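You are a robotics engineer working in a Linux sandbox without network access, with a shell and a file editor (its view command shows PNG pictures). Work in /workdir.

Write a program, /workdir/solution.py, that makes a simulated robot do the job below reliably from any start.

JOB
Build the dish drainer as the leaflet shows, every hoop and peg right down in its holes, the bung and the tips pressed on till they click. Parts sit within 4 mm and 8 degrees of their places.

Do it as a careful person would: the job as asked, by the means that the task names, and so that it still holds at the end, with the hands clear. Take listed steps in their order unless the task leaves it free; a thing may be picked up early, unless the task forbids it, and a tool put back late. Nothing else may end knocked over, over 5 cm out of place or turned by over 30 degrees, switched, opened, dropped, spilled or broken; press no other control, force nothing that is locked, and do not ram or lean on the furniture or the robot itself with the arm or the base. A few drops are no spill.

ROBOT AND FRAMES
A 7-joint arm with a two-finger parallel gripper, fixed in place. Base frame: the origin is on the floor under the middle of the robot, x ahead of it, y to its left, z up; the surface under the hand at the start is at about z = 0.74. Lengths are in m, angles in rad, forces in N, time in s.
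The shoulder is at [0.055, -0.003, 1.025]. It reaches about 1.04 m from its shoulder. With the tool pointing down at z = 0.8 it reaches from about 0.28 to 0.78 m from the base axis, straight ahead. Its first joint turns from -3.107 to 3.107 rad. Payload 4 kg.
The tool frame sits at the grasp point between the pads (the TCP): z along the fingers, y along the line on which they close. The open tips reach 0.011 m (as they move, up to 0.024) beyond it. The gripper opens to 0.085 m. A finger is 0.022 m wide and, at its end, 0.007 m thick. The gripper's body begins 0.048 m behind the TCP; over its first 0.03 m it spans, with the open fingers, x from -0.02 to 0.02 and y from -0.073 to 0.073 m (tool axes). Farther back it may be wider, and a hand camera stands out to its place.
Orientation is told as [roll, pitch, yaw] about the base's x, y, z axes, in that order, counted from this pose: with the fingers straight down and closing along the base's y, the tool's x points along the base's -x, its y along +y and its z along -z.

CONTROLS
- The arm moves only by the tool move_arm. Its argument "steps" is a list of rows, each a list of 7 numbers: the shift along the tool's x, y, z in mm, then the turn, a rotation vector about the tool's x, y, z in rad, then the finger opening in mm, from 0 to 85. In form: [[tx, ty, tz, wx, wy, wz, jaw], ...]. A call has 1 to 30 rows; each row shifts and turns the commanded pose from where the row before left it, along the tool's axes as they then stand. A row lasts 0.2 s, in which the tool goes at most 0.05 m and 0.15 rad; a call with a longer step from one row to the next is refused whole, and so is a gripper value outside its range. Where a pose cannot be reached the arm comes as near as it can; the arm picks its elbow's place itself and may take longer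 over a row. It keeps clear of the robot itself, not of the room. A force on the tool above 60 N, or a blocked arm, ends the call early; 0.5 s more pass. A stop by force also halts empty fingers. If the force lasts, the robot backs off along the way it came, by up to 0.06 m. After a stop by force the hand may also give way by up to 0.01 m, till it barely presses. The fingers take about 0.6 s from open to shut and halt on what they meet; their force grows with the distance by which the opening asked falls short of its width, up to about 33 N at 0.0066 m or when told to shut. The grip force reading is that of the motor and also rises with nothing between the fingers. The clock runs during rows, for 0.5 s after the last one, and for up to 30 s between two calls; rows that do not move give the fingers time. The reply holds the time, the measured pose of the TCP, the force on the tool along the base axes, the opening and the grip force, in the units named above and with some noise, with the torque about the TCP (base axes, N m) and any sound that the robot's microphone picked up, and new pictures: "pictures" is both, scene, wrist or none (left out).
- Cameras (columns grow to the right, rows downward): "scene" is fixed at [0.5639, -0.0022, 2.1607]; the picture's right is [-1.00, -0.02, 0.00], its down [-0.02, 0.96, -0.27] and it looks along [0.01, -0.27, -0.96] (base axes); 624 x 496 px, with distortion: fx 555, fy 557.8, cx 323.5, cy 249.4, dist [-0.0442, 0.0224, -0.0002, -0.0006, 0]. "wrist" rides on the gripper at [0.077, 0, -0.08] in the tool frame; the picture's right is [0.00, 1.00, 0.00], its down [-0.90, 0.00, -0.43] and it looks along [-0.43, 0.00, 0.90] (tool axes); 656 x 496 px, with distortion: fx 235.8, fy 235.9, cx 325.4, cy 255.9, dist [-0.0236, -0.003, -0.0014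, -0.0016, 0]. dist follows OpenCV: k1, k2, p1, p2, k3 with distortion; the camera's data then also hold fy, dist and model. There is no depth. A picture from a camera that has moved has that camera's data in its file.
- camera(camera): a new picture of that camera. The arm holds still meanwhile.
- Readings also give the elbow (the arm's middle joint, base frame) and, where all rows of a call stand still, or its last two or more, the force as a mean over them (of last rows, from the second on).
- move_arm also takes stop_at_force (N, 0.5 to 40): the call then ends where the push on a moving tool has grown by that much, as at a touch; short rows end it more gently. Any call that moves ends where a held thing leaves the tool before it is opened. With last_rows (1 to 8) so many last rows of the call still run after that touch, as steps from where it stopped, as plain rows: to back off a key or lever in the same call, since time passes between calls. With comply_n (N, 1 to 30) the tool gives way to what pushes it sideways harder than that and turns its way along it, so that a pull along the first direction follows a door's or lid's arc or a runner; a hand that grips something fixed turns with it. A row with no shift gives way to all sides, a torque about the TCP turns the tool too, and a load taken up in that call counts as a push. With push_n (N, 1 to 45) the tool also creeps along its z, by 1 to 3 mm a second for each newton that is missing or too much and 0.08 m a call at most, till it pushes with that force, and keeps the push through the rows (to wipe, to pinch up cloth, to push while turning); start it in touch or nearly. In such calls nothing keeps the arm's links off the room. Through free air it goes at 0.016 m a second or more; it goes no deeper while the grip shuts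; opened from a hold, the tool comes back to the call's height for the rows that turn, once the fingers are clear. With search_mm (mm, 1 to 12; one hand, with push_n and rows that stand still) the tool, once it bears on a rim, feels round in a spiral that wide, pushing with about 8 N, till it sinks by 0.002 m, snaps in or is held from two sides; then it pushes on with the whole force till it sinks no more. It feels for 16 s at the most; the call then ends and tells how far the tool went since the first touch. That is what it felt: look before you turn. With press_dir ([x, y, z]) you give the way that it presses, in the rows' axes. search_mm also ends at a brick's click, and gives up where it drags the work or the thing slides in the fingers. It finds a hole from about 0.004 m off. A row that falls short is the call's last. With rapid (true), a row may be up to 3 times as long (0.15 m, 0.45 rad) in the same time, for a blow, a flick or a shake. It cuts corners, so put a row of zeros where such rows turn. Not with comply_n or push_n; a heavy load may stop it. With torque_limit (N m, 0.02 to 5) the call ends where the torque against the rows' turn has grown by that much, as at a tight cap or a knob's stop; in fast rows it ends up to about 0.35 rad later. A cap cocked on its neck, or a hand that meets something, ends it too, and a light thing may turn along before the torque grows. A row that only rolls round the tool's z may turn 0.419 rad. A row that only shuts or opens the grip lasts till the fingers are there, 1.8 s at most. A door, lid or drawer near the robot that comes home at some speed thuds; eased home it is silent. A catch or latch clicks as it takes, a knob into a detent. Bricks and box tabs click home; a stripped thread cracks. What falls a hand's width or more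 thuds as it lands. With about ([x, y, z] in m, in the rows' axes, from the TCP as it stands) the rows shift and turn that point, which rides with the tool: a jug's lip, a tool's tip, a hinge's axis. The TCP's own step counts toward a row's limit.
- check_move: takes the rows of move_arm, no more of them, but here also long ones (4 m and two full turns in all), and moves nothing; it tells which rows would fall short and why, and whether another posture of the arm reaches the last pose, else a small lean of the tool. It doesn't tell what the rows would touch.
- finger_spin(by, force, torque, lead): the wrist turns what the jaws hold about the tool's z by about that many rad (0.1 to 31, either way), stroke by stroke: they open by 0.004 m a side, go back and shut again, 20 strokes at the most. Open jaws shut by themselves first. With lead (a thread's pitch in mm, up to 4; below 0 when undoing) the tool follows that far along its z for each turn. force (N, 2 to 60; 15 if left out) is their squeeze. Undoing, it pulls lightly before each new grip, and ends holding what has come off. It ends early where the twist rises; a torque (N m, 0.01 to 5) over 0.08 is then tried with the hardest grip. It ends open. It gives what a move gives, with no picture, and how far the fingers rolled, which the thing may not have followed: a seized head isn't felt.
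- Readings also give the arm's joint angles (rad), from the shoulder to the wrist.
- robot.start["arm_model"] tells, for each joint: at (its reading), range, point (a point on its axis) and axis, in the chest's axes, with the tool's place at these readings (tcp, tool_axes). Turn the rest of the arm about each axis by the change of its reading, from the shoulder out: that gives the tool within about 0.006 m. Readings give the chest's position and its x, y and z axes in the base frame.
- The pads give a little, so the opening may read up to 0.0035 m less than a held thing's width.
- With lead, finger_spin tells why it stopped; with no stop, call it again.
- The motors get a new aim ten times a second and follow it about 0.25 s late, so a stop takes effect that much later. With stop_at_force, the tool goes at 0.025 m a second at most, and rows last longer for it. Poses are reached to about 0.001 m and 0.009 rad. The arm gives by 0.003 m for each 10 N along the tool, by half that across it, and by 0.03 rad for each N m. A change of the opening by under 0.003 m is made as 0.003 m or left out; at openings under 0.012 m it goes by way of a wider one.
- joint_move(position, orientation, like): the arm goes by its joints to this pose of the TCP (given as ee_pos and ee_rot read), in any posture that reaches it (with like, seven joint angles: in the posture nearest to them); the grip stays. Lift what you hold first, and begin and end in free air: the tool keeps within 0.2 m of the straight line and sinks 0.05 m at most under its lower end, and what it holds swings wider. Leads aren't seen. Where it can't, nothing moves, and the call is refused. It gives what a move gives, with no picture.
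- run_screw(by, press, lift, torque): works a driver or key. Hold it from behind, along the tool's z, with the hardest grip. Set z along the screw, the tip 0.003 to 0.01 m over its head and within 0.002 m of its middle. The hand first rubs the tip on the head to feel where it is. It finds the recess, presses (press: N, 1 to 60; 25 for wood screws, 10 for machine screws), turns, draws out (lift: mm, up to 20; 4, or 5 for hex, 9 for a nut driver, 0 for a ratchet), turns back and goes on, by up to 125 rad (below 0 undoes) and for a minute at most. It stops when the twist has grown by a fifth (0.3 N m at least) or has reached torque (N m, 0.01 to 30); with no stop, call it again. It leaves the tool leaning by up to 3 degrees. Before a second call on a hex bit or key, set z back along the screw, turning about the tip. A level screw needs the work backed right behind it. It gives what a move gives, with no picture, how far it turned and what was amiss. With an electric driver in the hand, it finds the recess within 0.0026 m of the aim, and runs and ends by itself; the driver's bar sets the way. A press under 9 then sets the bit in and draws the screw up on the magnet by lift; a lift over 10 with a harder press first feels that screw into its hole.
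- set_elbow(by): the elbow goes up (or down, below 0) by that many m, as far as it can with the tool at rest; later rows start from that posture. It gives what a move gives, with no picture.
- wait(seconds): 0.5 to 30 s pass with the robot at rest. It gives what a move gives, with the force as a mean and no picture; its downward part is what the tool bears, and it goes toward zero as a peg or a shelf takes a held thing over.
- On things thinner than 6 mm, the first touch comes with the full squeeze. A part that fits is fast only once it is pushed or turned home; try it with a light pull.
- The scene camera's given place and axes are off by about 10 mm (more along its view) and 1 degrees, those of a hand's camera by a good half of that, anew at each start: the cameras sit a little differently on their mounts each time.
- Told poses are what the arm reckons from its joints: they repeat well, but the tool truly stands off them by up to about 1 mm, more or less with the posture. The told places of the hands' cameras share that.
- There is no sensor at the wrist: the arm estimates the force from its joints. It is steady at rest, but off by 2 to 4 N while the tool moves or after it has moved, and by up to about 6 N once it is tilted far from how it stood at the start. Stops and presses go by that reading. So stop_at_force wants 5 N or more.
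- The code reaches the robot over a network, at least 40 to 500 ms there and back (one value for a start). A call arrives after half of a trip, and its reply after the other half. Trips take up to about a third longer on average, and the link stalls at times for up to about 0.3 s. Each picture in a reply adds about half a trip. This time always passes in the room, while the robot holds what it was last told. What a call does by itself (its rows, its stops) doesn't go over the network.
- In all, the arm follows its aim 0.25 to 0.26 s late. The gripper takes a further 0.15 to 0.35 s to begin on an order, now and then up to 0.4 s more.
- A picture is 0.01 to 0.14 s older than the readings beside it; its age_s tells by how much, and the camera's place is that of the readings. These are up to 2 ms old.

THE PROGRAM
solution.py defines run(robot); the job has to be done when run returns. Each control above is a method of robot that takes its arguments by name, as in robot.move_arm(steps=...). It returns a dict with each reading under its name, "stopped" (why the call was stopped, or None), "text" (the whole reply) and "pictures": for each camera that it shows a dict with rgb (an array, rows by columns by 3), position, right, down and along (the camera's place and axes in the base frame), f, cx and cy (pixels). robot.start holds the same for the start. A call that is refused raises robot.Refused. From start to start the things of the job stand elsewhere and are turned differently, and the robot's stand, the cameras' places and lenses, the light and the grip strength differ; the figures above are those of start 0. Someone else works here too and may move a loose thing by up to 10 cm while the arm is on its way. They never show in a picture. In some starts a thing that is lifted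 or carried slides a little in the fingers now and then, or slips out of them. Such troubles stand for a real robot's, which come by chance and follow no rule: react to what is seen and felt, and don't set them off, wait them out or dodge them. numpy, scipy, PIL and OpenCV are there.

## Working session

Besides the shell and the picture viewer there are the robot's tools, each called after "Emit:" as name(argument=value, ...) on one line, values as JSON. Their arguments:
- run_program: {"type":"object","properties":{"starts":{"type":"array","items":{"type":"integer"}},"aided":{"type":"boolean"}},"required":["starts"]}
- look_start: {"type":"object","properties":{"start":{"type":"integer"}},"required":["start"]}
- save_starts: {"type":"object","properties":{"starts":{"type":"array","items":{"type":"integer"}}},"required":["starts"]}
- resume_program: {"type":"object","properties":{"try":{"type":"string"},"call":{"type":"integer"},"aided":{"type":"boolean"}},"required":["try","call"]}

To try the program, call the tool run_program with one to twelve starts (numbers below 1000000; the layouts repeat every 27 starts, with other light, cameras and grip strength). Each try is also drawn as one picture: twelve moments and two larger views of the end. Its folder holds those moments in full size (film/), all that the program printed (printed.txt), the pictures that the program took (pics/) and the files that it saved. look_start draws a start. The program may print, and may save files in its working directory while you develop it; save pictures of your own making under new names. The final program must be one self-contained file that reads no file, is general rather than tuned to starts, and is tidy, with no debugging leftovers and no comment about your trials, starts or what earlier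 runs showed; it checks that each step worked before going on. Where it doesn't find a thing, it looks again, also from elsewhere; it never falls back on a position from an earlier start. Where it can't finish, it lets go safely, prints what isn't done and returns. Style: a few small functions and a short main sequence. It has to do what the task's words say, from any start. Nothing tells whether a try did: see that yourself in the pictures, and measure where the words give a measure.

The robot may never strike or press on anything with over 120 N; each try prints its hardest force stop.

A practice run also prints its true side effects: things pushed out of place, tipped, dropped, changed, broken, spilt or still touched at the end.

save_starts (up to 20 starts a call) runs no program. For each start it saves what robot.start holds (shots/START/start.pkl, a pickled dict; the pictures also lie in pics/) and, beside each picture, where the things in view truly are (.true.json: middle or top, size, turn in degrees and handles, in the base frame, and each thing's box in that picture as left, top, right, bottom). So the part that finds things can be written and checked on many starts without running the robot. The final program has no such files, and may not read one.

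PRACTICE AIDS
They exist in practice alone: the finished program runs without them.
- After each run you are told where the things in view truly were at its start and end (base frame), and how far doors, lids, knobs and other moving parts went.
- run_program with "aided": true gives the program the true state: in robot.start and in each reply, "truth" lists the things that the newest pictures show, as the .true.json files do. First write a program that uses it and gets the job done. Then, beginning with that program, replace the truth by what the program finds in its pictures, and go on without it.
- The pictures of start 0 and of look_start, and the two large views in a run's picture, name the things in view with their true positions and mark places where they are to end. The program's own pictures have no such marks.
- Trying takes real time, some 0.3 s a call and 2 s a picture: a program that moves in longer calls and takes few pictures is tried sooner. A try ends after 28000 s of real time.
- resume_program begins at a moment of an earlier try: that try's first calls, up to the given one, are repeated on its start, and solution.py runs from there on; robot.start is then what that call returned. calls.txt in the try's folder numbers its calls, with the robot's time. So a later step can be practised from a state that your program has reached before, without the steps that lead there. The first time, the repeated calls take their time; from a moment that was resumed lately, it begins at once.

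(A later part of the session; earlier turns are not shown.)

```bash
cd /workdir && cat src/p1_geometry.py src/p2_kit.py
```

```text
"""Builds the dish drainer. Lengths are in mm; a pose is a 4 x 4 matrix in the base frame."""
import contextlib
import copy
import itertools

import cv2
import numpy as np
from scipy import ndimage
from scipy.optimize import least_squares
from scipy.spatial.transform import Rotation

inv, norm, rad = np.linalg.inv, np.linalg.norm, np.radians


class Trouble(Exception):
    """A step did not work out."""


# ---------------------------------------------------------------- geometry

def pose(place=(0, 0, 0), rotvec=(0, 0, 0)):
    matrix = np.eye(4)
    matrix[:3, :3] = cv2.Rodrigues(np.array(rotvec, float))[0]
    matrix[:3, 3] = place
    return matrix


def shift(x=0, y=0, z=0):
    return pose((x, y, z))


def turn(x=0, y=0, z=0):
    """A rotation vector in degrees, as a pose."""
    return pose(rotvec=rad([x, y, z]))


def apply(matrix, points):
    return np.asarray(points, float) @ matrix[:3, :3].T + matrix[:3, 3]


def rotvec(matrix):
    return Rotation.from_matrix(matrix[:3, :3]).as_rotvec()


def lean(matrix):
    """The angle of a pose's z axis from the upright, in degrees."""
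    return np.degrees(np.arccos(np.clip(matrix[2, 2], -1, 1)))


def lying(matrix):
    return 45 < lean(matrix) < 165


def between(a, b, spacing):
    return np.linspace(a, b, int(norm(np.subtract(b, a)) / spacing) + 2)


def lathe(*profile):
    """Surface points of a convex solid of revolution, from its (radius, height) profile."""
    rings = np.vstack([between(a, b, 4) for a, b in zip(profile, profile[1:])])
    angles = np.linspace(0, 2 * np.pi, 20, endpoint=False)
    return np.array([(r * np.cos(a), r * np.sin(a), z) for r, z in rings for a in angles])


def rod(a, b, radius):
    along = np.subtract(b, a)
    slope = pose(a, (0, np.arctan2(along[0], along[2]), 0))
    return apply(slope, lathe((radius, 0), (radius, norm(along))))


def block(low, high, spacing=6):
    """Surface points of a box."""
    grid = np.stack(np.meshgrid(*[between(a, b, spacing) for a, b in zip(low, high)]), -1)
    return grid[(np.isclose(grid, low) | np.isclose(grid, high)).any(-1)]


def corners(boxes):
    """All the corners of some (low, high) boxes."""
    return boxes[:, list(itertools.product((0, 1), repeat=3)), range(3)].reshape(-1, 3)


def box_gap(boxes, points):
    """How far the points keep outside the boxes; negative where one is inside."""
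    if not len(points):
        return np.inf
    gaps = np.full((len(boxes), len(points)), -np.inf)
    for axis in range(3):
        along = points[:, axis]
        gaps = np.maximum(gaps, np.maximum(boxes[:, 0, axis, None] - along, along - boxes[:, 1, axis, None]))
    return gaps.min()


# ---------------------------------------------------------------- the kit
# The tray's frame: origin in the middle of its top, x along it to the right, y away from the robot.

TRAY_HEIGHT = 774
BOARD, TABLE = -24, -34
HOLES = np.array([(30, 72, 22), (-135, 72, 10), (-5, 72, 10)]
                 + [(-145 + 30 * i, y, 10) for y in (15, -75) for i in range(6)]
                 + [(x, y, 16) for y in (-5, -75) for x in (65, 140)], float)  # x, y, diameter
FIXTURES = np.array([
    [(-900, -265, -80), (570, 500, TABLE)], [(-400, -228, -80), (400, 124, BOARD)],
    [(-170, -105, -80), (170, 105, 0)],  # tray, then its four rims
    [(-170, -105, -80), (170, -100, 4)], [(-170, 100, -80), (170, 105, 4)],
    [(-170, -105, -80), (-165, 105, 4)], [(165, -105, -80), (170, 105, 4)],
    [(-369, 24, -80), (-211, 48, 21)], [(-388, -146, -80), (-196, -32, 17)],  # hoop racks
    [(203, -69, -80), (381, -39, 16)], [(333, 13, -80), (359, 79, 4)],  # peg and divider racks
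    [(115, -175, -80), (145, -145, -8)],  # bung holder
    [(660, -600, -80), (900, 500, 900)],  # wall
], float)
LEAFLET = shift(0, 115, TABLE) @ turn(x=-30), np.array([[(-330, 0, 0), (270, 1, 300)]])  # its frame and box
TOOL_DOWN = turn(y=180)
CAMERA_PLACE = (77, 0, -80)  # in the tool's frame


def finger_reach(opening):
    """How far the fingertips stand beyond the TCP."""
    return 11 + 0.93 * (np.sqrt(57.2 ** 2 - (opening / 2 - 4.9) ** 2) - 43.1)


def hand_boxes(opening):
    """The hand as boxes in the tool's frame: the fingers tightly, the rest with a margin."""
    half, tip = opening / 2, finger_reach(opening)
    finger = [(11, half, half + 7.5, tip - 38, tip), (11, half, half + 14.5, tip - 45, tip - 7),
              (20, half, half + 35, tip - 62, tip - 39), (20, half / 2, min(half + 50, 77), tip - 82, tip - 62)]
    boxes = [[(-x, y0, z0), (x, y1, z1)] for x, y0, y1, z0, z1 in finger]
    boxes += [[(-x, -y1, z0), (x, -y0, z1)] for x, y0, y1, z0, z1 in finger]
    boxes += [[(-22, -30, -90), (22, 30, -46)], [(-22, -75, -95), (22, 75, -56)], [(-40, -42, -110), (40, 42, -62)],
              [(-66, -26, -126), (-30, 26, -76)], [(-50, -50, -340), (50, 50, -98)],
              [(40, -20, -128), (109, 20, -66)], [(40, -50, -175), (90, 50, -120)]]
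    return np.array(boxes, float)


class Grip:
    """A way to hold a part at `point`, which then lies `side` off the pads' middle and `depth` in from the tips."""

    def __init__(self, point, width, attitude, side, depth):
        self.width, self.spot = width, (side, 0, finger_reach(width) - depth)
        self.tool = shift(*point) @ attitude @ TOOL_DOWN @ inv(shift(*self.spot))  # in the part's frame
        self.cost = max(0, 8 - min(depth, 11 - abs(side))) / 2 + abs(side) / 20 + abs(point[0]) / 20
        self.grazes = depth < 3  # the fingertips go down to the ground


def grips(point, width, pitches, spots, rolls=(0,), spins=(0,)):
    return [Grip(point, width, turn(z=spin) @ turn(x=roll) @ turn(y=pitch), *spot)
            for spin, pitch, roll, spot in itertools.product(spins, pitches, rolls, spots)]


class Kind:
    """A kind of part: convex pieces in a frame with the origin at its foot and z up as it is fitted.

    It slides `entry` into its seat, is surely in its hole from `caught` on, and goes the last `snap` with a click.
    It looks alike at all its `spins`. A slender one, standing in holes, may lean by `play` degrees about its x and y.
    `paint` tests for its colour; `contrast`, if there is one to rely on, is how the colour changes at its edge.
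    """

    def __init__(self, name, pieces, looks, holds, entry, rests, caught=6, snap=0, spins=(0, 180), play=None):
        self.name, self.pieces, (self.paint, self.contrast) = name, pieces, looks
        self.entry, self.caught, self.snap, self.play = entry, caught, snap, play
        self.spins = [turn(z=spin) for spin in spins]
        self.points = np.vstack(pieces)
        self.boxes = np.array([(piece.min(0), piece.max(0)) for piece in pieces])
        self.middle = np.array([0, 0, self.points[:, 2].max() / 2])
        self.grips = [g for g in holds if box_gap(hand_boxes(g.width + 3), apply(inv(g.tool), self.points)) > 0.9]
        self.pushers = grips(2 * self.middle, 0, range(-20, 21, 5), [(0, 0)])
        self.rests = [self.resting(rest) for rest in rests]

    def resting(self, attitude):
        """The pose with this attitude on the plane z = 0, with the middle over the origin."""
        centred = attitude @ shift(*-self.middle)
        return shift(z=-apply(centred, self.points)[:, 2].min()) @ centred

    def headings(self, rest, step):
        """The turns about the upright that make a difference to a resting pose."""
        return range(0, 1 if len(self.spins) > 2 and not lying(rest) else 360, step)


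def hoop(name, span, height):
    bend = [(span - 20 + 20 * np.cos(a), 0, height - 23 + 20 * np.sin(a)) for a in rad([0, 30, 60, 90])]
    side = [(span, 0, 0)] + bend
    path = side + [(-x, y, z) for x, y, z in side[::-1]]
    holds = grips((0, 0, height - 3), 6, range(-30, 31, 15), DEEP, rolls=range(-40, 41, 10))
    holds += grips((0, 0, height - 3), 6, [0], ENDS, rolls=range(-90, 91, 15))
    for share in (0.62, 0.35):
        leg, spins = (span, 0, share * height), (75, 90, 105, 255, 270, 285)
        holds += grips(leg, 6, STEEP + [-110, 110, -125, 125], CORNERS, spins=spins)
        holds += grips(leg, 6, (90, -90), ENDS, spins=spins)
    return Kind(name, [rod(a, b, 3) for a, b in zip(path, path[1:])], CHROME, holds, entry=17, rests=[turn(x=90)],
                play=(1.5, 0.3))


def thin(planes, size):
    """How far each pixel of a picture stands out from the usual colour round it."""
    rgb = np.dstack(planes)
    usual = cv2.medianBlur(np.clip(rgb * 180, 0, 255).astype(np.uint8), size) / 180
    return np.clip(norm(np.log((rgb + 0.1) / (usual + 0.1)), axis=-1) / 0.12 - 0.5, 0, 1)


def chrome(red, green, blue):
    return thin((red, green, blue), 25) * np.clip(3 - 10 * (red - blue) / (red + 0.05), 0, 1)


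def beech(red, green, blue):
    warm = np.clip(10 * (red - blue) / (red + 0.05) - 2, 0, 1)
    return thin((red, green, blue), 41) * warm * np.clip((green / (red + 0.01) - 0.72) / 0.05, 0, 1)


def teal(red, green, blue):
    return np.clip((green - red) / (green + 0.08) / 0.2 - 0.5, 0, 1)


def dark(red, green, blue):
    dim = np.clip((0.42 - green + 3 * np.maximum(blue - red, 0)) / 0.12, 0, 1)
    return dim * np.clip((blue + 0.03) / (red + 0.03) / 0.15 - 4.6, 0, 1) * (1 - teal(red, green, blue))


CHROME, BEECH, TEAL, DARK = (chrome, None), (beech, None), (teal, (-1, 1, 0)), (dark, (-1, -0.2, 0.2))
ROUND, SLANTS = range(0, 360, 15), list(range(-30, 31, 10))
STEEP, ACROSS, INVERTED = ([sign * pitch for pitch in pitches for sign in (1, -1)]
                           for pitches in ((35, 45, 55), (75, 90, 105), (125, 135, 145, 165, 180)))
DEEP, ENDS = [(0, 12)], [(0, 1.5), (0, 4), (0, 7)]
CORNERS = [(side * (11 - depth), depth) for depth in (1, 2.5, 6) for side in (-1, 1)]
SHALLOW = [(side * (11 - depth), depth) for depth in (3, 4, 5, 7) for side in (-1, 0, 1)] + [(0, 10)]

TALL_HOOP, PLATE_HOOP = hoop('tall hoop', 65, 144), hoop('plate hoop', 45, 99)
PEG = Kind('peg', [lathe((5, 0), (6, 1), (6, 108)), lathe((4, 108), (4, 119), (3, 120))], BEECH,
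           grips((0, 0, 98), 12, SLANTS, DEEP)
           + [grip for height in (85, 60, 30) for grip in grips((0, 0, height), 12, STEEP + ACROSS, CORNERS + ENDS)],
           entry=17, rests=[turn(x=90)], spins=ROUND, play=(1, 1))
DIVIDER = Kind('divider', [block((-1.5, -23, 0), (1.5, 23, 88)), block((-4, -14, 88), (4, 14, 106))], TEAL,
               [grip for height, depth in ((99, 10), (99, 7), (99, 4), (103, 3))
                for grip in grips((0, 0, height), 8, range(-40, 41, 5), [(0, depth)], spins=[90])]
               + [grip for height, width in ((98, 28), (65, 46), (30, 46))
                  for grip in grips((0, 0, height), width, SLANTS + STEEP + ACROSS, CORNERS + ENDS)],
               entry=86, caught=10, rests=[turn(y=88.4)], play=(0.3, 3))
CUP = Kind('cup', [np.vstack([lathe((3, 0), (3, 90))[::2] + (x, y, 0) for x in (-34, 34) for y in (-23, 23)]
                             + [block((-34, -26, 0), (34, 26, 90), 9), block((-37, -23, 0), (37, 23, 90), 9)])], DARK,
           [grip for height, depth in ((76, 12), (83, 7)) for width, spin in ((54, 0), (76, 90))
            for grip in grips((0, 0, height), width, SLANTS + STEEP, [(0, depth)], spins=[spin])],
           entry=17, caught=10, rests=[turn()])
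BUNG = Kind('bung', [lathe((8, 0), (8.9, 1), (8.9, 16)), lathe((13.6, 16), (14, 17.5), (13.6, 19.2)),
                     lathe((6, 19), (6, 28)), lathe((6, 27), (7.9, 31), (7.9, 37), (6, 39.3))], DARK,
            grips((0, 0, 33), 16, SLANTS + STEEP + ACROSS, SHALLOW) + grips((0, 0, 6), 18, ACROSS, SHALLOW)
            + grips((0, 0, 18), 28, ACROSS, [(0, 7)]) + grips((0, 0, 19.5), 39, [0], SHALLOW, rolls=(90, -90)),
            entry=18, caught=10, snap=6, rests=[turn(), turn(y=90), turn(y=72), turn(y=108)], spins=ROUND)
TIP = Kind('tip', [lathe((8.8, 0), (8.8, 13), (8.2, 16), (6.5, 18.5), (4, 20.2), (1, 20.8))], TEAL,
           grips((0, 0, 8), 18, [-15, 15] + SLANTS + STEEP + ACROSS + INVERTED, SHALLOW)
           + grips((0, 0, 10.4), 21, [0], SHALLOW, rolls=(90, -90)),
           entry=10, caught=7.5, snap=5, rests=[turn(), turn(y=90), turn(y=135), turn(y=180)], spins=ROUND)


class Part:
    """One part. It belongs at `seat` on the part `base`, or else on the tray, and is packed at `rack`."""

    def __init__(self, kind, seat, rack=None, base=None):
        self.kind, self.seat, self.rack, self.base = kind, seat, rack, base
        self.pose, self.done, self.tried_places, self.failed_grips = None, False, [], []

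    def points(self):
        return apply(self.pose, self.kind.points)


def leaflet_steps():
    """The parts in the leaflet's order; among equals, so that none is carried over another."""
    cup = Part(CUP, shift(115, 62, -17))
    hoops = [Part(PLATE_HOOP, shift(5 - 30 * i, -30, -17) @ turn(z=90), shift(-212 - 32 * i, -90, -20) @ turn(z=90))
             for i in range(6)]
    pegs = [Part(PEG, shift(x, y, -17), shift(223 + 46 * i, -54, -20))
            for i, (x, y) in enumerate([(65, -5), (65, -75), (140, -5), (140, -75)])]
    return [Part(BUNG, shift(30, 72, -18)), cup, Part(DIVIDER, shift(z=4), shift(345, 46, -20), cup),
            Part(TALL_HOOP, shift(-70, 72, -17), shift(-290, 35, -20)), *hoops, *pegs,
            *[Part(TIP, shift(z=110), base=peg) for peg in pegs]]
```

```bash
cd /workdir && cat src/p6_plan.py src/p7_bench.py
```

```text
# ---------------------------------------------------------------- planning

def top_edges(low, high):
    ring = [(low[0], low[1]), (high[0], low[1]), (high[0], high[1]), (low[0], high[1]), (low[0], low[1])]
    return np.vstack([between((*a, high[2]), (*b, high[2]), 4) for a, b in zip(ring, ring[1:])])


EDGES = np.vstack([top_edges(*box) for box in FIXTURES[2:-1]] + [apply(LEAFLET[0], block(*LEAFLET[1][0], 14))])
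STAND_OFF, MARGIN, UNFIT = 32, 12, -999
ASIDES = [(0, 0)] + [(far * np.cos(a), far * np.sin(a)) for far in (35, 70, 110) for a in rad(range(0, 360, 45))]


def crossings(start, goal, plain):
    """Ways between two poses in free air, turning either way round; if `plain`, through an upright pose."""
    x, y, z = (start[:3, 3] + goal[:3, 3]) / 2
    stops = [start] + [pose((x, y, z), (0, 0, np.arctan2(-y, -x))) @ TOOL_DOWN] * plain + [goal]
    legs = [[glide(a, b, long_way=long_way) for long_way in (False, True)] for a, b in zip(stops, stops[1:])]
    return [[start] + [within_reach(step) for leg in way for step in leg] + [goal] for way in itertools.product(*legs)]


class Room:
    """Everything that the hand and the part `moved` have to keep clear of."""

    def __init__(self, tray, parts, moved=None):
        self.to_tray = inv(tray)
        others = [part.points() for part in parts if part is not moved and part.pose is not None]
        points = np.vstack([apply(tray, EDGES)] + others)
        points = points[np.unique(np.round(points / 2), axis=0, return_index=True)[1]]
        self.points = np.vstack([points.T, np.ones(len(points))])
        self.solids = FIXTURES.copy()
        if any(part.kind is CUP and part.pose is None for part in parts):
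            self.solids[0, 1, 2] = BOARD + CUP.points[:, 2].max()

    def gap(self, frame, boxes):
        """The clearance of boxes given in `frame`."""
        least = min(box_gap(self.solids, apply(self.to_tray @ frame, corners(boxes))), 15)
        if least < 0:
            return least
        local = inv(frame)[:3] @ self.points
        near = ((local > boxes[:, 0].min(0)[:, None] - 15) & (local < boxes[:, 1].max(0)[:, None] + 15)).all(0)
        return min(least, box_gap(boxes, local[:, near].T))

    def access(self, tool, opening, lift):
        """The hand's clearance at a pose, backing off from it and lifting from it."""
        way = [tool @ shift(z=1), tool @ shift(z=-12), tool @ shift(z=-STAND_OFF), shift(z=lift) @ tool]
        if any(wrist_joints(step) is None for step in way):
            return UNFIT
        boxes, least = hand_boxes(opening), 15
        for step in way:
            least = min(least, self.gap(step, boxes))
            if least < 0:
                break
        return least

    def route(self, start, goal, openings, held=None):
        """The lowest clear way: the poses up (after a step aside, if need be), and those across and down.

        The jaws change from the first opening to the second on top. `held` is a part's kind and its pose in the tool.
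        """
        first, second = map(hand_boxes, openings)
        both = np.vstack([first, second])

        def gap(tools, boxes):
            for tool in tools:
                yield min(self.gap(tool, boxes), self.gap(tool @ held[1], held[0].boxes) if held else 15)

        def clear(tools, boxes, end=None):
            need = min([MARGIN, *gap([end] if end is not None else [], boxes)]) - 1
            return all(found >= need for found in gap(tools, boxes))

        outs = (shift(*aside) @ start for aside in ASIDES)
        outs = (out for out in outs if clear(glide(start, out, 8), first, start))
        for out, plain in ((out, plain) for out in outs for plain in (False, True)):
            for height in np.arange(min(start[2, 3], goal[2, 3]), 1120, 15):
                up, over = (within_reach(shift(z=max(0, height - end[2, 3])) @ end) for end in (out, goal))
                for across in crossings(up, over, plain):
                    if (all(wrist_joints(step, 2.8) for step in across) and clear(across, both)
                            and clear(glide(out, up, 12), first, start) and clear(glide(over, goal, 12), second, goal)):
                        pause = [over] * 3 * (abs(openings[0] - openings[1]) > 3)
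                        return glide(start, out, 10) + glide(out, up), across + pause + glide(over, goal)
        raise Trouble('there is no clear way')


def strain(tool):
    """How awkward a pose is for the arm."""
    stretch = max(0, norm(wrist_offset(tool)) - 685)
    return (180 - lean(tool)) / 25 + abs(wrist_joints(tool)[1]) / 3 + stretch / 25


class Station:
    """A place where a part rests. `onward` scores the way from there to its seat."""

    def __init__(self, room, kind, placed):
        self.room, self.kind, self.onward, self.rated = room, kind, 0, {}
        self.likes = [placed @ spin for spin in kind.spins]
        self.slope = 0.33 if lying(placed) and kind.paint is not chrome else 1  # of the line on which the jaws close

    def rate(self, grip):
        """How well a grip suits: (score, the part's pose, the opening round it)."""
        if grip not in self.rated:
            tools = [(like, like @ grip.tool) for like in self.likes]
            ways = [(strain(tool), like, tool) for like, tool in tools
                    if tool[2, 2] < -0.53 and abs(tool[2, 1]) < self.slope and wrist_joints(tool)]
            best = (UNFIT, None, None)
            for (effort, like, tool), slack in itertools.product(sorted(ways, key=lambda way: way[0]), (14, 8)):
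                opening = min(grip.width + slack, 85)
                if best[0] < 3 + slack / 10 - effort:
                    gap = self.room.access(tool, opening, max(45, self.kind.entry + 12))
                    score = min(gap, 1 + gap / 2, 3) + slack / 10 - effort
                    if gap > 0.3 and score > best[0] and self.room.gap(tool, hand_boxes(grip.width)) > 0:
                        best = (score, like, opening)
            self.rated[grip] = best
        return self.rated[grip]

    def best_carry(self, goals):
        """The best way from here to one of the goals: (score, grip, goal)."""
        best = (UNFIT / 2, None, None)
        for grip in self.kind.grips:
            if 8.8 - grip.cost + max(goal.onward for goal in goals) <= best[0]:
                continue
            goal = max(goals, key=lambda goal: goal.rate(grip)[0] + goal.onward)
            score = goal.rate(grip)[0] + goal.onward - grip.cost
            if score + 4.4 > best[0] and score + self.rate(grip)[0] > best[0]:
                best = (score + self.rate(grip)[0], grip, goal)
        return best


# ---------------------------------------------------------------- looking round

SURVEYS = [[(300, -130), (30, -160), (270, 50), (470, -110)], [(-250, -160), (-300, 40), (0, 20), (470, 100)]]


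def aloft(azimuth):
    """A pose of the hand high over the table, in that direction from the robot."""
    return turn(z=azimuth) @ shift(460, 0, 1040) @ turn(z=180) @ TOOL_DOWN


class Bench:
    """The hand, the tray and the parts as they were last seen."""

    def __init__(self, robot):
        self.hand, self.tray, self.slide, self.parts = Hand(robot), None, np.eye(4), leaflet_steps()

    def room(self, moved=None):
        return Room(self.tray, self.parts, moved)

    def solids(self, sought=None):
        """What can hide the part `sought`. Other kinds of its colour are taken larger, lest they pass for it."""
        solids = [(self.tray, FIXTURES[2:])]
        if sought is None or sought.rack is None:
            solids.append((self.tray @ LEAFLET[0], LEAFLET[1]))
        for part in self.parts:
            if part is not sought and part.pose is not None:
                alike = sought and sought.kind is not part.kind and sought.kind.paint is part.kind.paint
                solids.append((part.pose, part.kind.boxes + (np.array([[-7], [7]]) if alike else 0)))
        return solids

    def seat_of(self, part):
        """Where the part belongs: upright, under the mouth of its base as that was last seen."""
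        if part.base is None:
            return self.slide @ self.tray @ part.seat
        mouth = part.base.pose @ part.seat @ shift(z=part.kind.entry)
        return pose(mouth[:3, 3] - (0, 0, part.kind.entry), (0, 0, np.arctan2(mouth[1, 0], mouth[0, 0])))

    def travel(self, goal, part=None, held=None, opening=None):
        """Takes the hand, and the part that it holds at the pose `held`, to the goal by a clear way."""
        hand = self.hand
        hand.raise_elbow()
        width, jaw = (hand.width, hand.jaw) if opening is None else (opening, opening)
        rise, rest = self.room(part).route(hand.aim, goal, (hand.width, width), part and (part.kind, held))
        stopped = hand.follow(rise + rest, [hand.jaw] * len(rise) + [jaw] * len(rest))
        if stopped or norm(hand.pose[:3, 3] - goal[:3, 3]) > 5:
            raise Trouble(stopped or 'the arm fell short')

    def withdraw(self):
        """Takes the open hand well clear of the work."""
        if self.tray is not None:
            with contextlib.suppress(Trouble):
                self.travel(aloft(np.degrees(np.arctan2(self.tray[1, 3], self.tray[0, 3]))), opening=85)

    def viewpoints(self, points, count, distances, sought=None, pitches=(-20, 0, 20)):
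        """Clear poses of the hand that show the points from well separated sides."""
        room, solids, camera = self.room(), self.solids(sought), copy.copy(self.hand.view)
        camera.opening = 85
        eye, target, options, chosen = inv(camera.tool) @ camera.pose, points.mean(0), [], []
        for heading, pitch, distance in itertools.product(range(0, 360, 30), pitches, distances):
            attitude = turn(z=heading) @ TOOL_DOWN @ turn(y=pitch)
            tool = within_reach(shift(*target - apply(attitude @ eye, (0, 0, distance))) @ attitude)
            if wrist_joints(tool) and room.gap(tool, hand_boxes(85)) > MARGIN:
                shown = 1 - hidden(camera.seen_from(tool), points, solids).mean()
                ray = target - apply(tool, eye[:3, 3])
                options.append((3 * shown - norm(ray) / 250 - strain(tool) / 4, ray / norm(ray), tool))
        if not options:
            raise Trouble('there is no place to look from')
        for _ in range(count):
            chosen.append(max(options, key=lambda option: option[0] + min(
                [1.5 * norm(option[1] - other[1]) for other in chosen], default=0)))
        tools = sorted((tool for _, _, tool in chosen), key=lambda tool: wrist_joints(tool)[1])
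        return tools if self.hand.reply['joint angles'][6] < 0 else tools[::-1]

    def look_from(self, tools):
        """Pictures from those of the poses that the hand gets to."""
        views = []
        for tool in tools:
            with contextlib.suppress(Trouble):
                self.travel(tool, opening=85)
                views.append(self.hand.look())
        return views or [self.hand.look()]

    def look_closely(self, part):
        size = 2 * part.kind.middle[2]
        return self.look_from(self.viewpoints(part.points()[::7], 3, (115 + size, 150 + size, 200 + size), part))

    def glimpses(self):
        """The first pictures, then more from a sweep high over the table."""
        hand = self.hand
        yield hand.view
        yield View(hand.robot.start['pictures']['scene'])
        for azimuth in (-45, -70, -20, 10, 40):
            hand.move(aloft(azimuth))
            yield hand.look()

    def find_tray(self):
        """Measures the tray's pose, and on it the camera's mount and its white."""
        self.hand.unwind()
        for view in self.glimpses():
            self.tray = spot_tray(view)
            if self.tray is None:
                continue
            self.place_racked()
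            views = self.look_from(self.viewpoints(hole_points(self.tray), 7, (210, 260), pitches=(-25, -5, 15)))
            found = adjust(views, self.tray)
            if found:
                self.hand.mount, self.tray = found
                plain = apply(self.tray, block((-150, -60, 0), (40, 0, 0), 10))[None]
                self.hand.white *= np.median([sample(view.rgb, view.project(plain))[0] for view in views], (0, 1))
                self.place_racked()
                return
        raise Trouble('the tray is not to be seen')

    def place_racked(self):
        for part in self.parts:
            if part.rack is not None:
                part.pose = self.tray @ part.rack

    def patch(self, x, y):
        return apply(self.tray, block((x - 70, y - 60, 0), (x + 70, y + 60, 0), 20))

    def survey(self):
        """Finds out roughly where the loose parts are."""
        loose = [part for part in self.parts if part.rack is None and not part.done]
        views = []
        for targets in SURVEYS:
            for x, y in targets:
                views += self.look_from(self.viewpoints(self.patch(x, y), 1, (280,), pitches=(-20, -10)))
            for part in loose:
                part.pose = None
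            for part in sorted(loose, key=lambda part: -part.kind.middle[2]):
                self.spot(part, views, 0.25)
            if all(part.pose is not None for part in loose):
                return

    def spot(self, part, views, least, near=None):
        """Takes the likeliest match in the views for the part's pose, if `least` of its outline is found."""
        solids = self.solids(part)
        taken = [other.pose[:3, 3] for other in self.parts
                 if other is not part and other.kind is part.kind and other.pose is not None]
        places = [place for place in likely_places(part.kind, views, self.tray, solids)
                  if all(norm((place - other)[:2]) > 17 for other in taken)]
        if near is not None:
            places.sort(key=lambda place: norm(place - near))
        best = least
        for place in places[:3]:
            placed, support = identify(part.kind, place, views, self.tray, solids)
            if support > best:
                part.pose, best = placed, support
            if best > 0.55:
                break
        return best > least

    def spot_in_hole(self, part, views):
        """Takes the part to stand loose in its hole, if it was last seen near that and the views agree."""
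        loose = shift(z=part.kind.snap) @ self.seat_of(part)
        if norm((loose - part.pose)[:3, 3]) > 40:
            return False
        placed, support = fit_resting(part.kind, loose, views, self.solids(part), (8, 6, 4, 2.5, 2, 2))
        part.pose = placed if support > 0.55 else part.pose
        return support > 0.55

    def locate(self, part):
        """Measures a loose part's pose from close by, searching anew if it is not where it was."""
        for _ in range(3):
            if part.pose is not None:
                views = self.look_closely(part)
                if self.spot_in_hole(part, views) or self.spot(part, views, 0.45, apply(part.pose, part.kind.middle)):
                    return
            self.survey()
        raise Trouble('it is not to be seen')

    def match(self, part, guesses, views, least):
        """Takes the guess that fits the views best for the part's pose, if `least` of its outline is found."""
        fits = [fit_free(part.kind, guess, views, self.tray, self.solids(part)) for guess in guesses]
        placed, support = max(fits, key=lambda found: found[1])
        log('match', part.kind.name, [v.n for v in views], desc(placed), np.round([found[1] for found in fits], 2).tolist())
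        part.pose = placed if support > least else part.pose
        return support > least

    def recover(self, part):
        """Finds a part that has left the hand, however it has come to rest."""
        kind, likely = part.kind, [part.pose, self.seat_of(part)]
        known = [apply(other.pose, piece) for other in self.parts if other is not part and other.pose is not None
                 for piece in other.kind.pieces]
        known += [apply(self.tray, corners(np.maximum(rim, (-999, -999, -4))[None])) for rim in FIXTURES[3:7]]
        upended = shift(*kind.middle) @ turn(x=180) @ shift(*-kind.middle)
        last = [(inv(self.tray) @ place)[:2, 3] for place in [self.hand.pose] + likely]
        for x, y in last + SURVEYS[0] + SURVEYS[1]:
            views = self.look_from(self.viewpoints(self.patch(x, y), 6, (230, 280), part))
            if (self.match(part, likely + stray_poses(kind, views, self.tray @ shift(x, y), known), views, 0.35)
                    and self.match(part, [part.pose, part.pose @ upended], self.look_closely(part), 0.4)):
                return
        raise Trouble('it is not to be seen')
```

```bash
cd /workdir && cat src/p8_handle.py src/p9_run.py
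```

```text
# ---------------------------------------------------------------- handling

FREE_SPOTS = [(x, -170, BOARD) for x in range(-180, 400, 60)] + [(-70, -30, 0), (20, -40, 0), (-60, 0, 0), (90, -35, 0)]
EDGE_SPOTS = [(x, -198, BOARD) for x in range(-180, 400, 70)]
DROP = 2
# How a part may sit in the hand: its move since the grip, the spread and reaches of the fit, and the doubt.
HOLDS = [(shift(), (0.5, 0.3, 0.3, 1, 1, 0.5), (4, 3, 2, 2), 0),
         (shift(), (2, 0.3, 3, 1, 1, 0.5), (12, 8, 5, 3, 2, 2), 0.12),
         (shift(), (2, 0.3, 3, 2, 6, 0.5), (12, 8, 5, 3, 2, 2), 0.22)]
SLIDES = [(shift(x, 0, z) @ turn(x=roll), (2, 0.3, 3, 1, 1.5, 0.5), (5, 3, 2, 2))
          for x, z, roll in itertools.product((-5, 0, 5), (-6, 0, 6), (-1.5, 0, 1.5))]
AIMS = sorted(((3 * a + 1.5 * b, 2.6 * b) for a in range(-2, 3) for b in range(-2, 3) if abs(a + b) <= 2), key=norm)


def steady(tray, points):
    """Whether a part does not tip, should it jut out over an edge."""
    borne = ground(tray, points) >= ground(tray, points.mean(0))
    hull = cv2.convexHull(points[borne, :2].astype(np.float32))
    return borne.all() or cv2.pointPolygonTest(hull, points.mean(0)[:2], True) > 8


def resting_places(room, tray, part):
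    """Poses, not used before, in which the part could be let go just over a free spot."""
    kind, spots = part.kind, FREE_SPOTS + EDGE_SPOTS * bool(part.kind.play)
    places = [tray @ shift(*spot) @ turn(z=spin) @ shift(z=DROP) @ rest
              for spot in spots for rest in kind.rests[:2] for spin in kind.headings(rest, 30)]
    return [place for place in places if box_gap(kind.boxes, (inv(place) @ room.points).T) > MARGIN
            and room.gap(place, kind.boxes) > 1 and steady(tray, apply(place, kind.points))
            and not any(np.allclose(place, tried) for tried in part.tried_places)]


def plan(bench, part):
    """The first carry of the shortest way to the seat: (grip, start, goal, whether that is the seat), or None."""
    room, kind = bench.room(part), part.kind
    here, seat = Station(room, kind, part.pose), Station(room, kind, bench.seat_of(part))
    for grip in part.failed_grips:
        here.rated[grip] = (here.rate(grip)[0] - 2, *here.rate(grip)[1:])
    goals, stages = [seat], [Station(room, kind, place) for place in resting_places(room, bench.tray, part)]
    while goals:
        _, grip, goal = here.best_carry(goals)
        if grip:
            return grip, here, goal, goal is seat
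        if all(here.rate(other)[0] <= UNFIT for other in kind.grips):
            break
        for stage in stages:
            stage.onward = Station(room, kind, shift(z=-DROP - 0.5) @ stage.likes[0]).best_carry(goals)[0]
        goals = sorted((stage for stage in stages if stage.onward > UNFIT / 2), key=lambda stage: -stage.onward)[:12]
        stages = [stage for stage in stages if stage not in goals]
    return None


def stroke(room, part, heading, far):
    """The first and last pose of a clear push with the shut fingertips that moves the part that far, or None."""
    points, boxes, size = part.points(), hand_boxes(0), 2 * part.kind.middle[2] + 20
    frame = shift(*points.mean(0)[:2], points[:, 2].min()) @ turn(z=heading)
    heights = np.minimum(np.ptp(points[:, 2]) * np.array([0.3, 0.6]), (12, 20))
    for roll, height, pitch, spin in itertools.product((0, -25, 25), heights, (0, -20, 20, 35), (0, 90, 180, 270)):
        attitude = turn(roll, pitch) @ turn(z=spin) @ TOOL_DOWN @ shift(z=-finger_reach(0))
        height -= apply(attitude, corners(boxes[[0, 4]]))[:, 2].min()
        line = [frame @ shift(x, 0, height) @ attitude for x in np.arange(-size, size + far, 4)]
        first = next((i for i, tool in enumerate(line) if box_gap(boxes, apply(inv(tool), points)) < 6), 0)
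        way = line[first:first + far // 4 + 2]
        if (first and box_gap(boxes[[0, 4]], apply(inv(way[0]), points)) < 7
                and all(room.access(tool, 0, STAND_OFF) > 0.5 for tool in way[::2])):
            return way[0], way[-1]
    return None


def plan_push(bench, part):
    """The push after which the part offers the most grips: (the hand's first and last pose, the part's new pose)."""
    room, kind, to_tray = bench.room(part), part.kind, inv(bench.tray)

    def grip_count(placed):
        station = Station(room, kind, placed)
        return sum(station.rate(grip)[0] > UNFIT for grip in kind.grips[::2])

    def gap(placed):
        """How free the part lies, both from other things and from the table's edge."""
        return min(room.gap(shift(z=4) @ placed, kind.boxes), (to_tray @ placed)[1, 3] + 200, 3)

    best, most = None, grip_count(part.pose)
    for heading, far in itertools.product(np.degrees(rotvec(bench.tray)[2]) + np.arange(0, 360, 22.5), (20, 48)):
        way = [shift(*apply(turn(z=heading), (x, 0, 0))) @ part.pose for x in between(0, far, 4)]
        untried = all(norm((way[-1] - tried)[:3, 3]) > 19 for tried in part.tried_places)
        push = untried and min(map(gap, way)) > gap(part.pose) - 2 and stroke(room, part, heading, far)
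        count = push and grip_count(way[-1])
        if count and count > most:
            best, most = (*push, way[-1]), count
    if best is None:
        raise Trouble('there is no way to grip it')
    return best


def refit(bench, part, view):
    """Corrects a resting part's pose from one picture; returns whether it is there."""
    kind = part.kind
    play = lean(part.pose) < 10 and kind.play
    pivot = part.pose if play else shift(*apply(part.pose, kind.middle))
    spread = (1.3, 1.3, 0.3, *(play or (0.5, 0.5)), 1)
    seen, support = fit(kind, part.pose, pivot, spread, [view], bench.solids(part), (6, 4, 2.5, 2, 2))
    part.pose = seen if support > 0.25 else part.pose
    return support > 0.25


def in_place(bench, part, views):
    """Whether the part is seen at its pose, in these views or else from close by."""
    def shown(views):
        pivot = shift(*apply(part.pose, part.kind.middle))
        seen, support = fit(part.kind, part.pose, pivot, (2, 2, 1.5, 2, 2, 2), views, bench.solids(part))
        error = inv(pivot) @ seen @ inv(part.pose) @ pivot
        log('placed', desc(error, np.eye(4)), support)
        return support > 0.35 and norm(error[:3, 3]) < 4 and lean(error) < 8

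    return shown(views) or shown(bench.look_closely(part))


def at_seat(bench, part):
    """Whether the part stood in its seat when it was last seen."""
    ends = corners(part.kind.boxes)
    return any(np.abs(apply(part.pose @ spin, ends) - apply(bench.seat_of(part), ends)).max() < 4.5
               for spin in part.kind.spins)


def sight_seat(bench, part, view):
    """The seat as it is seen from the present posture. If the tray has slid, all that stands in it follows."""
    if part.base is not None:
        refit(bench, part.base, view)
        return bench.seat_of(part)
    tray, seat = bench.slide @ bench.tray, bench.seat_of(part)
    numbers, points = seen_holes(view, tray)
    weights = np.exp(-(norm(points - seat[:3, 3], axis=1) / 80) ** 2)
    error = shift(*weights @ (points - hole_points(tray)[numbers]) / (weights.sum() + 0.2))
    log('seat error', error[:2, 3], len(numbers), round(weights.sum(), 1))
    if norm(error[:3, 3]) > 2.5:
        bench.slide = error @ bench.slide
        for other in bench.parts:
            other.pose = error @ other.pose if other.done else other.pose
    return error @ seat


class Carry:
    """A part on its way, from the grip to the release. Its pose in the tool's frame: `gripped` at first, `held` now."""

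    def __init__(self, bench, part, grip):
        self.bench, self.hand, self.part, self.grip = bench, bench.hand, part, grip
        self.gripped, self.held, self.support = None, None, 0

    def take(self, start):
        """Grips the part and lifts it clear."""
        hand, part, grip = self.hand, self.part, self.grip
        _, part.pose, opening = start.rate(grip)
        self.bench.travel(part.pose @ grip.tool @ shift(z=-STAND_OFF), opening=opening)
        if not refit(self.bench, part, hand.look()):
            raise Trouble('it is no longer there')
        tool = part.pose @ grip.tool
        hand.move(tool @ shift(z=-STAND_OFF))
        if hand.move(tool, 4, stop_at_force=9):
            raise Trouble('the fingers met something')
        if grip.grazes:
            hand.move(hand.aim @ shift(*hand.aim[2, :3] * (-6, 0, -6)), 0.7, stop_at_force=5)
        x, _, z = (inv(hand.pose) @ tool)[:3, 3]
        hand.open_to(0)
        if not self.holds():
            raise Trouble('the fingers missed it')
        self.held = self.gripped = shift(x, 0, z) @ inv(grip.tool)
        if hand.move(shift(z=self.lift()) @ hand.aim, 4, stop_at_force=15):
            raise Trouble('it did not come up')

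    def lift(self):
        return 25 if self.part.rack is None else max(50, self.part.kind.entry + 12)

    def holds(self):
        return -5 < self.hand.width - self.grip.width < 3

    def carrier(self, view):
        """The tool's frame at a view, narrowed as far as the grip squashes a hollow rubber tip."""
        squash = min(1, (view.opening + 0.8) / self.grip.width) if self.part.kind is TIP else 1
        return view.tool @ np.diag([1, squash, 1, 1])

    def measure(self, views, holds):
        """Finds how the part sits in the hand; returns whether that is as it was gripped."""
        pivot, solids = shift(*self.grip.spot), self.bench.solids(self.part)
        fits = [(*fit(self.part.kind, pivot @ move @ inv(pivot) @ self.gripped, pivot, spread, views, solids,
                      reaches, self.carrier), doubt) for move, spread, reaches, doubt in holds]
        self.held, self.support, doubt = max(fits, key=lambda found: found[1] - found[2])
        log('held', self.held[:3, 3] - self.gripped[:3, 3], np.degrees(rotvec(self.held @ inv(self.gripped))), round(self.support, 2), doubt)
        return doubt == 0 and self.support > 0.35

    def show(self, placed, thorough=False):
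        """Carries the part next to that pose and measures it there, from more sides if in doubt; returns a picture."""
        views = []
        for tool in self.poses_round(placed @ inv(self.gripped)):
            self.bench.travel(tool, self.part, self.gripped)
            views.append(self.hand.look())
            if not thorough and len(views) == 1 and self.measure(views, HOLDS):
                return views[0]
        self.measure(views, HOLDS + [(*slide, 0.03 if self.part.kind.play else 0.12) for slide in SLIDES])
        if not self.holds() or self.support < 0.2:
            raise Trouble('it does not sit right in the hand')
        return views[0]

    def poses_round(self, tool):
        """Up to three clear poses near `tool`; in the first, if there is room, the part does not hide its seat."""
        room, boxes, (x, y) = self.bench.room(self.part), hand_boxes(self.hand.width), tool[:2, 1]

        def gap(other):
            return min(room.gap(other, boxes), room.gap(other @ self.gripped, self.part.kind.boxes))

        def moved(along, side, up):
            return shift(side * x - along * y, side * y + along * x, up) @ tool

        side = max((22, -22), key=lambda side: gap(moved(0, side, 0)) if wrist_joints(moved(0, side, 0)) else UNFIT)
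        others = [moved(0, side, 0), moved(16, side / 2, 15), moved(-16, side / 2, 15), moved(0, -side, 0)]
        return [other for other in others if wrist_joints(other) and gap(other) > 5][:2] + [tool]

    def enters(self, goal):
        """Lowers the part as far as it goes without a click; returns whether its hole has caught it."""
        hand, kind = self.hand, self.part.kind
        hand.move(shift(z=kind.snap - 7) @ goal @ inv(self.held), 3, stop_at_force=8)
        log('touch', desc(inv(goal) @ hand.pose @ self.held, np.eye(4)))
        height = (hand.pose @ self.held - goal)[2, 3]
        if height > kind.snap + 2 and (height < kind.caught or not kind.play) and self.holds():
            height = (hand.press(10) @ self.held - goal)[2, 3]
            log('pressed', [0, 0, round(float(height), 1)], 'lean')
        if not self.holds():
            raise Trouble('it slipped out')
        met_nothing = kind.snap and height < kind.snap - 3 and not hand.clicked
        return height < kind.caught and not met_nothing

    def insert(self, goal, aims):
        """Tries the part at these offsets from the goal, lifting it between them; returns whether it is in."""
        hand = self.hand
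        for aim in aims:
            hover = shift(*aim, self.part.kind.entry + 12) @ goal @ inv(self.held)
            hand.move(hover, 10)
            if self.enters(shift(*aim) @ goal):
                return True
            hand.move(shift(z=(hover - hand.aim)[2, 3]) @ hand.aim, 4, stop_at_force=15)
        return False

    def put_in(self, goal):
        """Takes the part to its seat and sets it in, looking again and feeling farther round if it does not enter."""
        bench, hand, part, kind = self.bench, self.hand, self.part, self.part.kind
        spin = inv(bench.seat_of(part)) @ goal
        for tries in (1, 7, 19):
            goal = sight_seat(bench, part, self.show(shift(z=kind.entry + 12) @ goal, tries > 1)) @ spin
            if self.insert(goal, AIMS[:tries]):
                if kind is BUNG and lean(self.held) > 145:
                    hand.press(24, inward=0.2)
                    log('pushed', desc(inv(goal) @ hand.pose @ self.held, np.eye(4)))
                return self.release(shift(z=kind.snap * (not hand.clicked)) @ bench.seat_of(part) @ spin)
        raise Trouble('it does not go in')

    def set_down(self, goal):
        self.show(shift(z=12) @ goal)
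        self.hand.move(shift(z=12) @ goal @ inv(self.held), 10)
        self.lower(goal)

    def lower(self, goal):
        self.hand.move(shift(z=3) @ goal @ inv(self.held), 4, stop_at_force=8)
        self.hand.move(shift(z=-6) @ goal @ inv(self.held), 1, stop_at_force=5)
        self.release(self.hand.pose @ self.held)

    def release(self, placed):
        self.part.pose, self.held = placed, None
        if self.hand.jaw == 0:
            self.hand.open_to(max(self.hand.width, self.grip.width) + 8)
        self.hand.move(self.hand.aim @ shift(z=-STAND_OFF), 8, stop_at_force=15)

    def break_off(self):
        """Puts the part back if it is still held, and draws the open hand away."""
        back = self.part.pose
        if self.held is None or self.hand.width < 2:
            return self.release(back)
        with contextlib.suppress(Trouble):
            self.bench.travel(shift(z=self.lift()) @ back @ inv(self.held), self.part, self.held)
            if self.part.kind.play and self.insert(back, AIMS):
                return self.release(back)
        self.lower(back)


def nudge(bench, part):
    """Pushes a part that cannot be gripped where it lies into the open."""
    hand = bench.hand
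    first, last, moved = plan_push(bench, part)
    part.tried_places.append(moved)
    log('NUDGE', desc(part.pose), '->', desc(moved), 'tool', desc(first @ TOOL_DOWN))
    bench.travel(shift(z=STAND_OFF) @ first, opening=0)
    if not hand.move(first, 4, stop_at_force=9):
        hand.move(last, 2, stop_at_force=8)
        part.pose = moved
    hand.move(shift(z=STAND_OFF) @ hand.aim, 8, stop_at_force=15)


def carry_on(bench, part):
    """Takes the part one move nearer to its seat; returns whether it is in it."""
    planned = plan(bench, part)
    if planned is None:
        nudge(bench, part)
        return False
    grip, start, goal, seats = planned
    carry = Carry(bench, part, grip)
    try:
        carry.take(start)
        part.tried_places.append(goal.likes[0])
        (carry.put_in if seats else carry.set_down)(goal.rate(grip)[1])
    except Trouble:
        part.failed_grips.append(grip)
        carry.break_off()
        raise
    return seats


def click_home(bench, part):
    """Presses the part down with the shut fingertips until it clicks."""
    hand, seat = bench.hand, Station(bench.room(part), part.kind, part.pose)
    pusher = max(part.kind.pushers, key=lambda grip: seat.rate(grip)[0])
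    if seat.rate(pusher)[0] == UNFIT:
        raise Trouble('there is no way to press it')
    tool = seat.rate(pusher)[1] @ pusher.tool
    bench.travel(shift(z=15) @ tool, opening=0)
    hand.move(shift(z=-10) @ tool, 3, stop_at_force=8)
    log('pusher touch', desc(inv(part.pose) @ hand.pose @ inv(tool) @ part.pose, np.eye(4)))
    for force in (27, 38):
        if not hand.clicked:
            hand.press(force, inward=0.2)
            log('pushed', desc(inv(part.pose) @ hand.pose @ inv(tool) @ part.pose, np.eye(4)))
    hand.move(shift(z=15) @ tool, 8)
    part.pose = shift(z=-part.kind.snap * hand.clicked) @ part.pose


def seen_upright(bench, part, views, lead):
    """Measures how a seated hoop leans; returns whether upright fits the views best by `lead`, and how well."""
    seat, solids = bench.seat_of(part), bench.solids(part)
    fits = [fit(part.kind, seat @ turn(x=angle), seat, (1, 0.5, 0.3, 1, 0.3, 0.5), views, solids, (3, 2, 2))
            for angle in (-4, -2, 0, 2, 4)]
    part.pose, support = max(fits, key=lambda found: found[1])
    log('sway', round(np.degrees(rotvec(inv(seat) @ part.pose))[0], 1), np.round([found[1] for found in fits], 2).tolist())
    return lean(part.pose) < 1 and all(support - other >= lead for placed, other in fits if lean(placed) > 1), support


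def stand_upright(bench, part, views):
    """Rights a hoop that leans in its holes, guiding its top between the loose fingers; returns the last views."""
    hand, kind = bench.hand, part.kind
    if kind.paint is not chrome or seen_upright(bench, part, views, 0.15)[0]:
        return views
    for _ in range(8):
        views = bench.look_closely(part)
        upright, support = seen_upright(bench, part, views, 0)
        if upright or support < 0.35:
            break
        leaning = Station(bench.room(part), kind, part.pose)
        grip = max(kind.grips, key=lambda grip: leaning.rate(grip)[0] - grip.cost)
        score, like, opening = leaning.rate(grip)
        if score == UNFIT:
            break
        tool = like @ grip.tool
        way = (bench.seat_of(part) @ inv(part.pose) @ tool - tool)[:3, 3]
        past, centred = (shift(*way * (1 + more / norm(way))) @ tool for more in (2, 0))
        log('RIGHTING', way, desc(tool @ TOOL_DOWN), opening, grip.spot)
        bench.travel(tool @ shift(z=-STAND_OFF), opening=opening)
        if not hand.move(tool, 4, stop_at_force=9):
            hand.open_to(grip.width + 3)
            hand.follow(glide(hand.aim, past, 0.5) + [past] * 4 + glide(past, centred, 0.5), stop_at_force=9)
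            hand.open_to(grip.width + 8)
        hand.move(hand.aim @ shift(z=-STAND_OFF), 4, stop_at_force=15)
    return views


def assemble(bench, part):
    """Gets one part into its seat, finding it anew after each set-down or mishap."""
    hand, mishaps = bench.hand, 0
    hand.clicked = False
    for attempt in range(16):
        try:
            if part.rack is None:
                bench.locate(part)
            elif attempt:
                bench.recover(part)
            if (part.kind.snap or not at_seat(bench, part)) and not carry_on(bench, part):
                continue
            if not in_place(bench, part, stand_upright(bench, part, [hand.look()])):
                raise Trouble('it is not seen in its seat')
            if part.kind is TIP and not hand.clicked:
                click_home(bench, part)
            part.done = not part.kind.snap
        except Trouble as trouble:
            log('MISHAP', trouble)
            mishaps += 1
            if mishaps > 5:
                raise
        if part.done or (part.kind.snap and hand.clicked):
            part.done = True
            return
    raise Trouble('it does not come to its seat')


def inspect(bench):
    """Looks over the drainer from above, and takes back `done` from parts that are not in their seats."""
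    log('=== PART 18 inspect')
    views = bench.look_from(bench.viewpoints(apply(bench.tray, HOLES * (1, 1, 4)), 3, (280, 330), pitches=(-25, -10)))
    for part in bench.parts:
        part.done = in_place(bench, part, stand_upright(bench, part, views))


def run(robot):
    bench = Bench(robot)
    try:
        bench.find_tray()
        bench.survey()
        for part in bench.parts:
            assemble(bench, part)
        inspect(bench)
    except Trouble as trouble:
        print('Stopped:', trouble)
    bench.withdraw()
    missing = [part.kind.name for part in bench.parts if not part.done]
    print('Not done: ' + ', '.join(missing) if missing else 'The drainer is built.')
```

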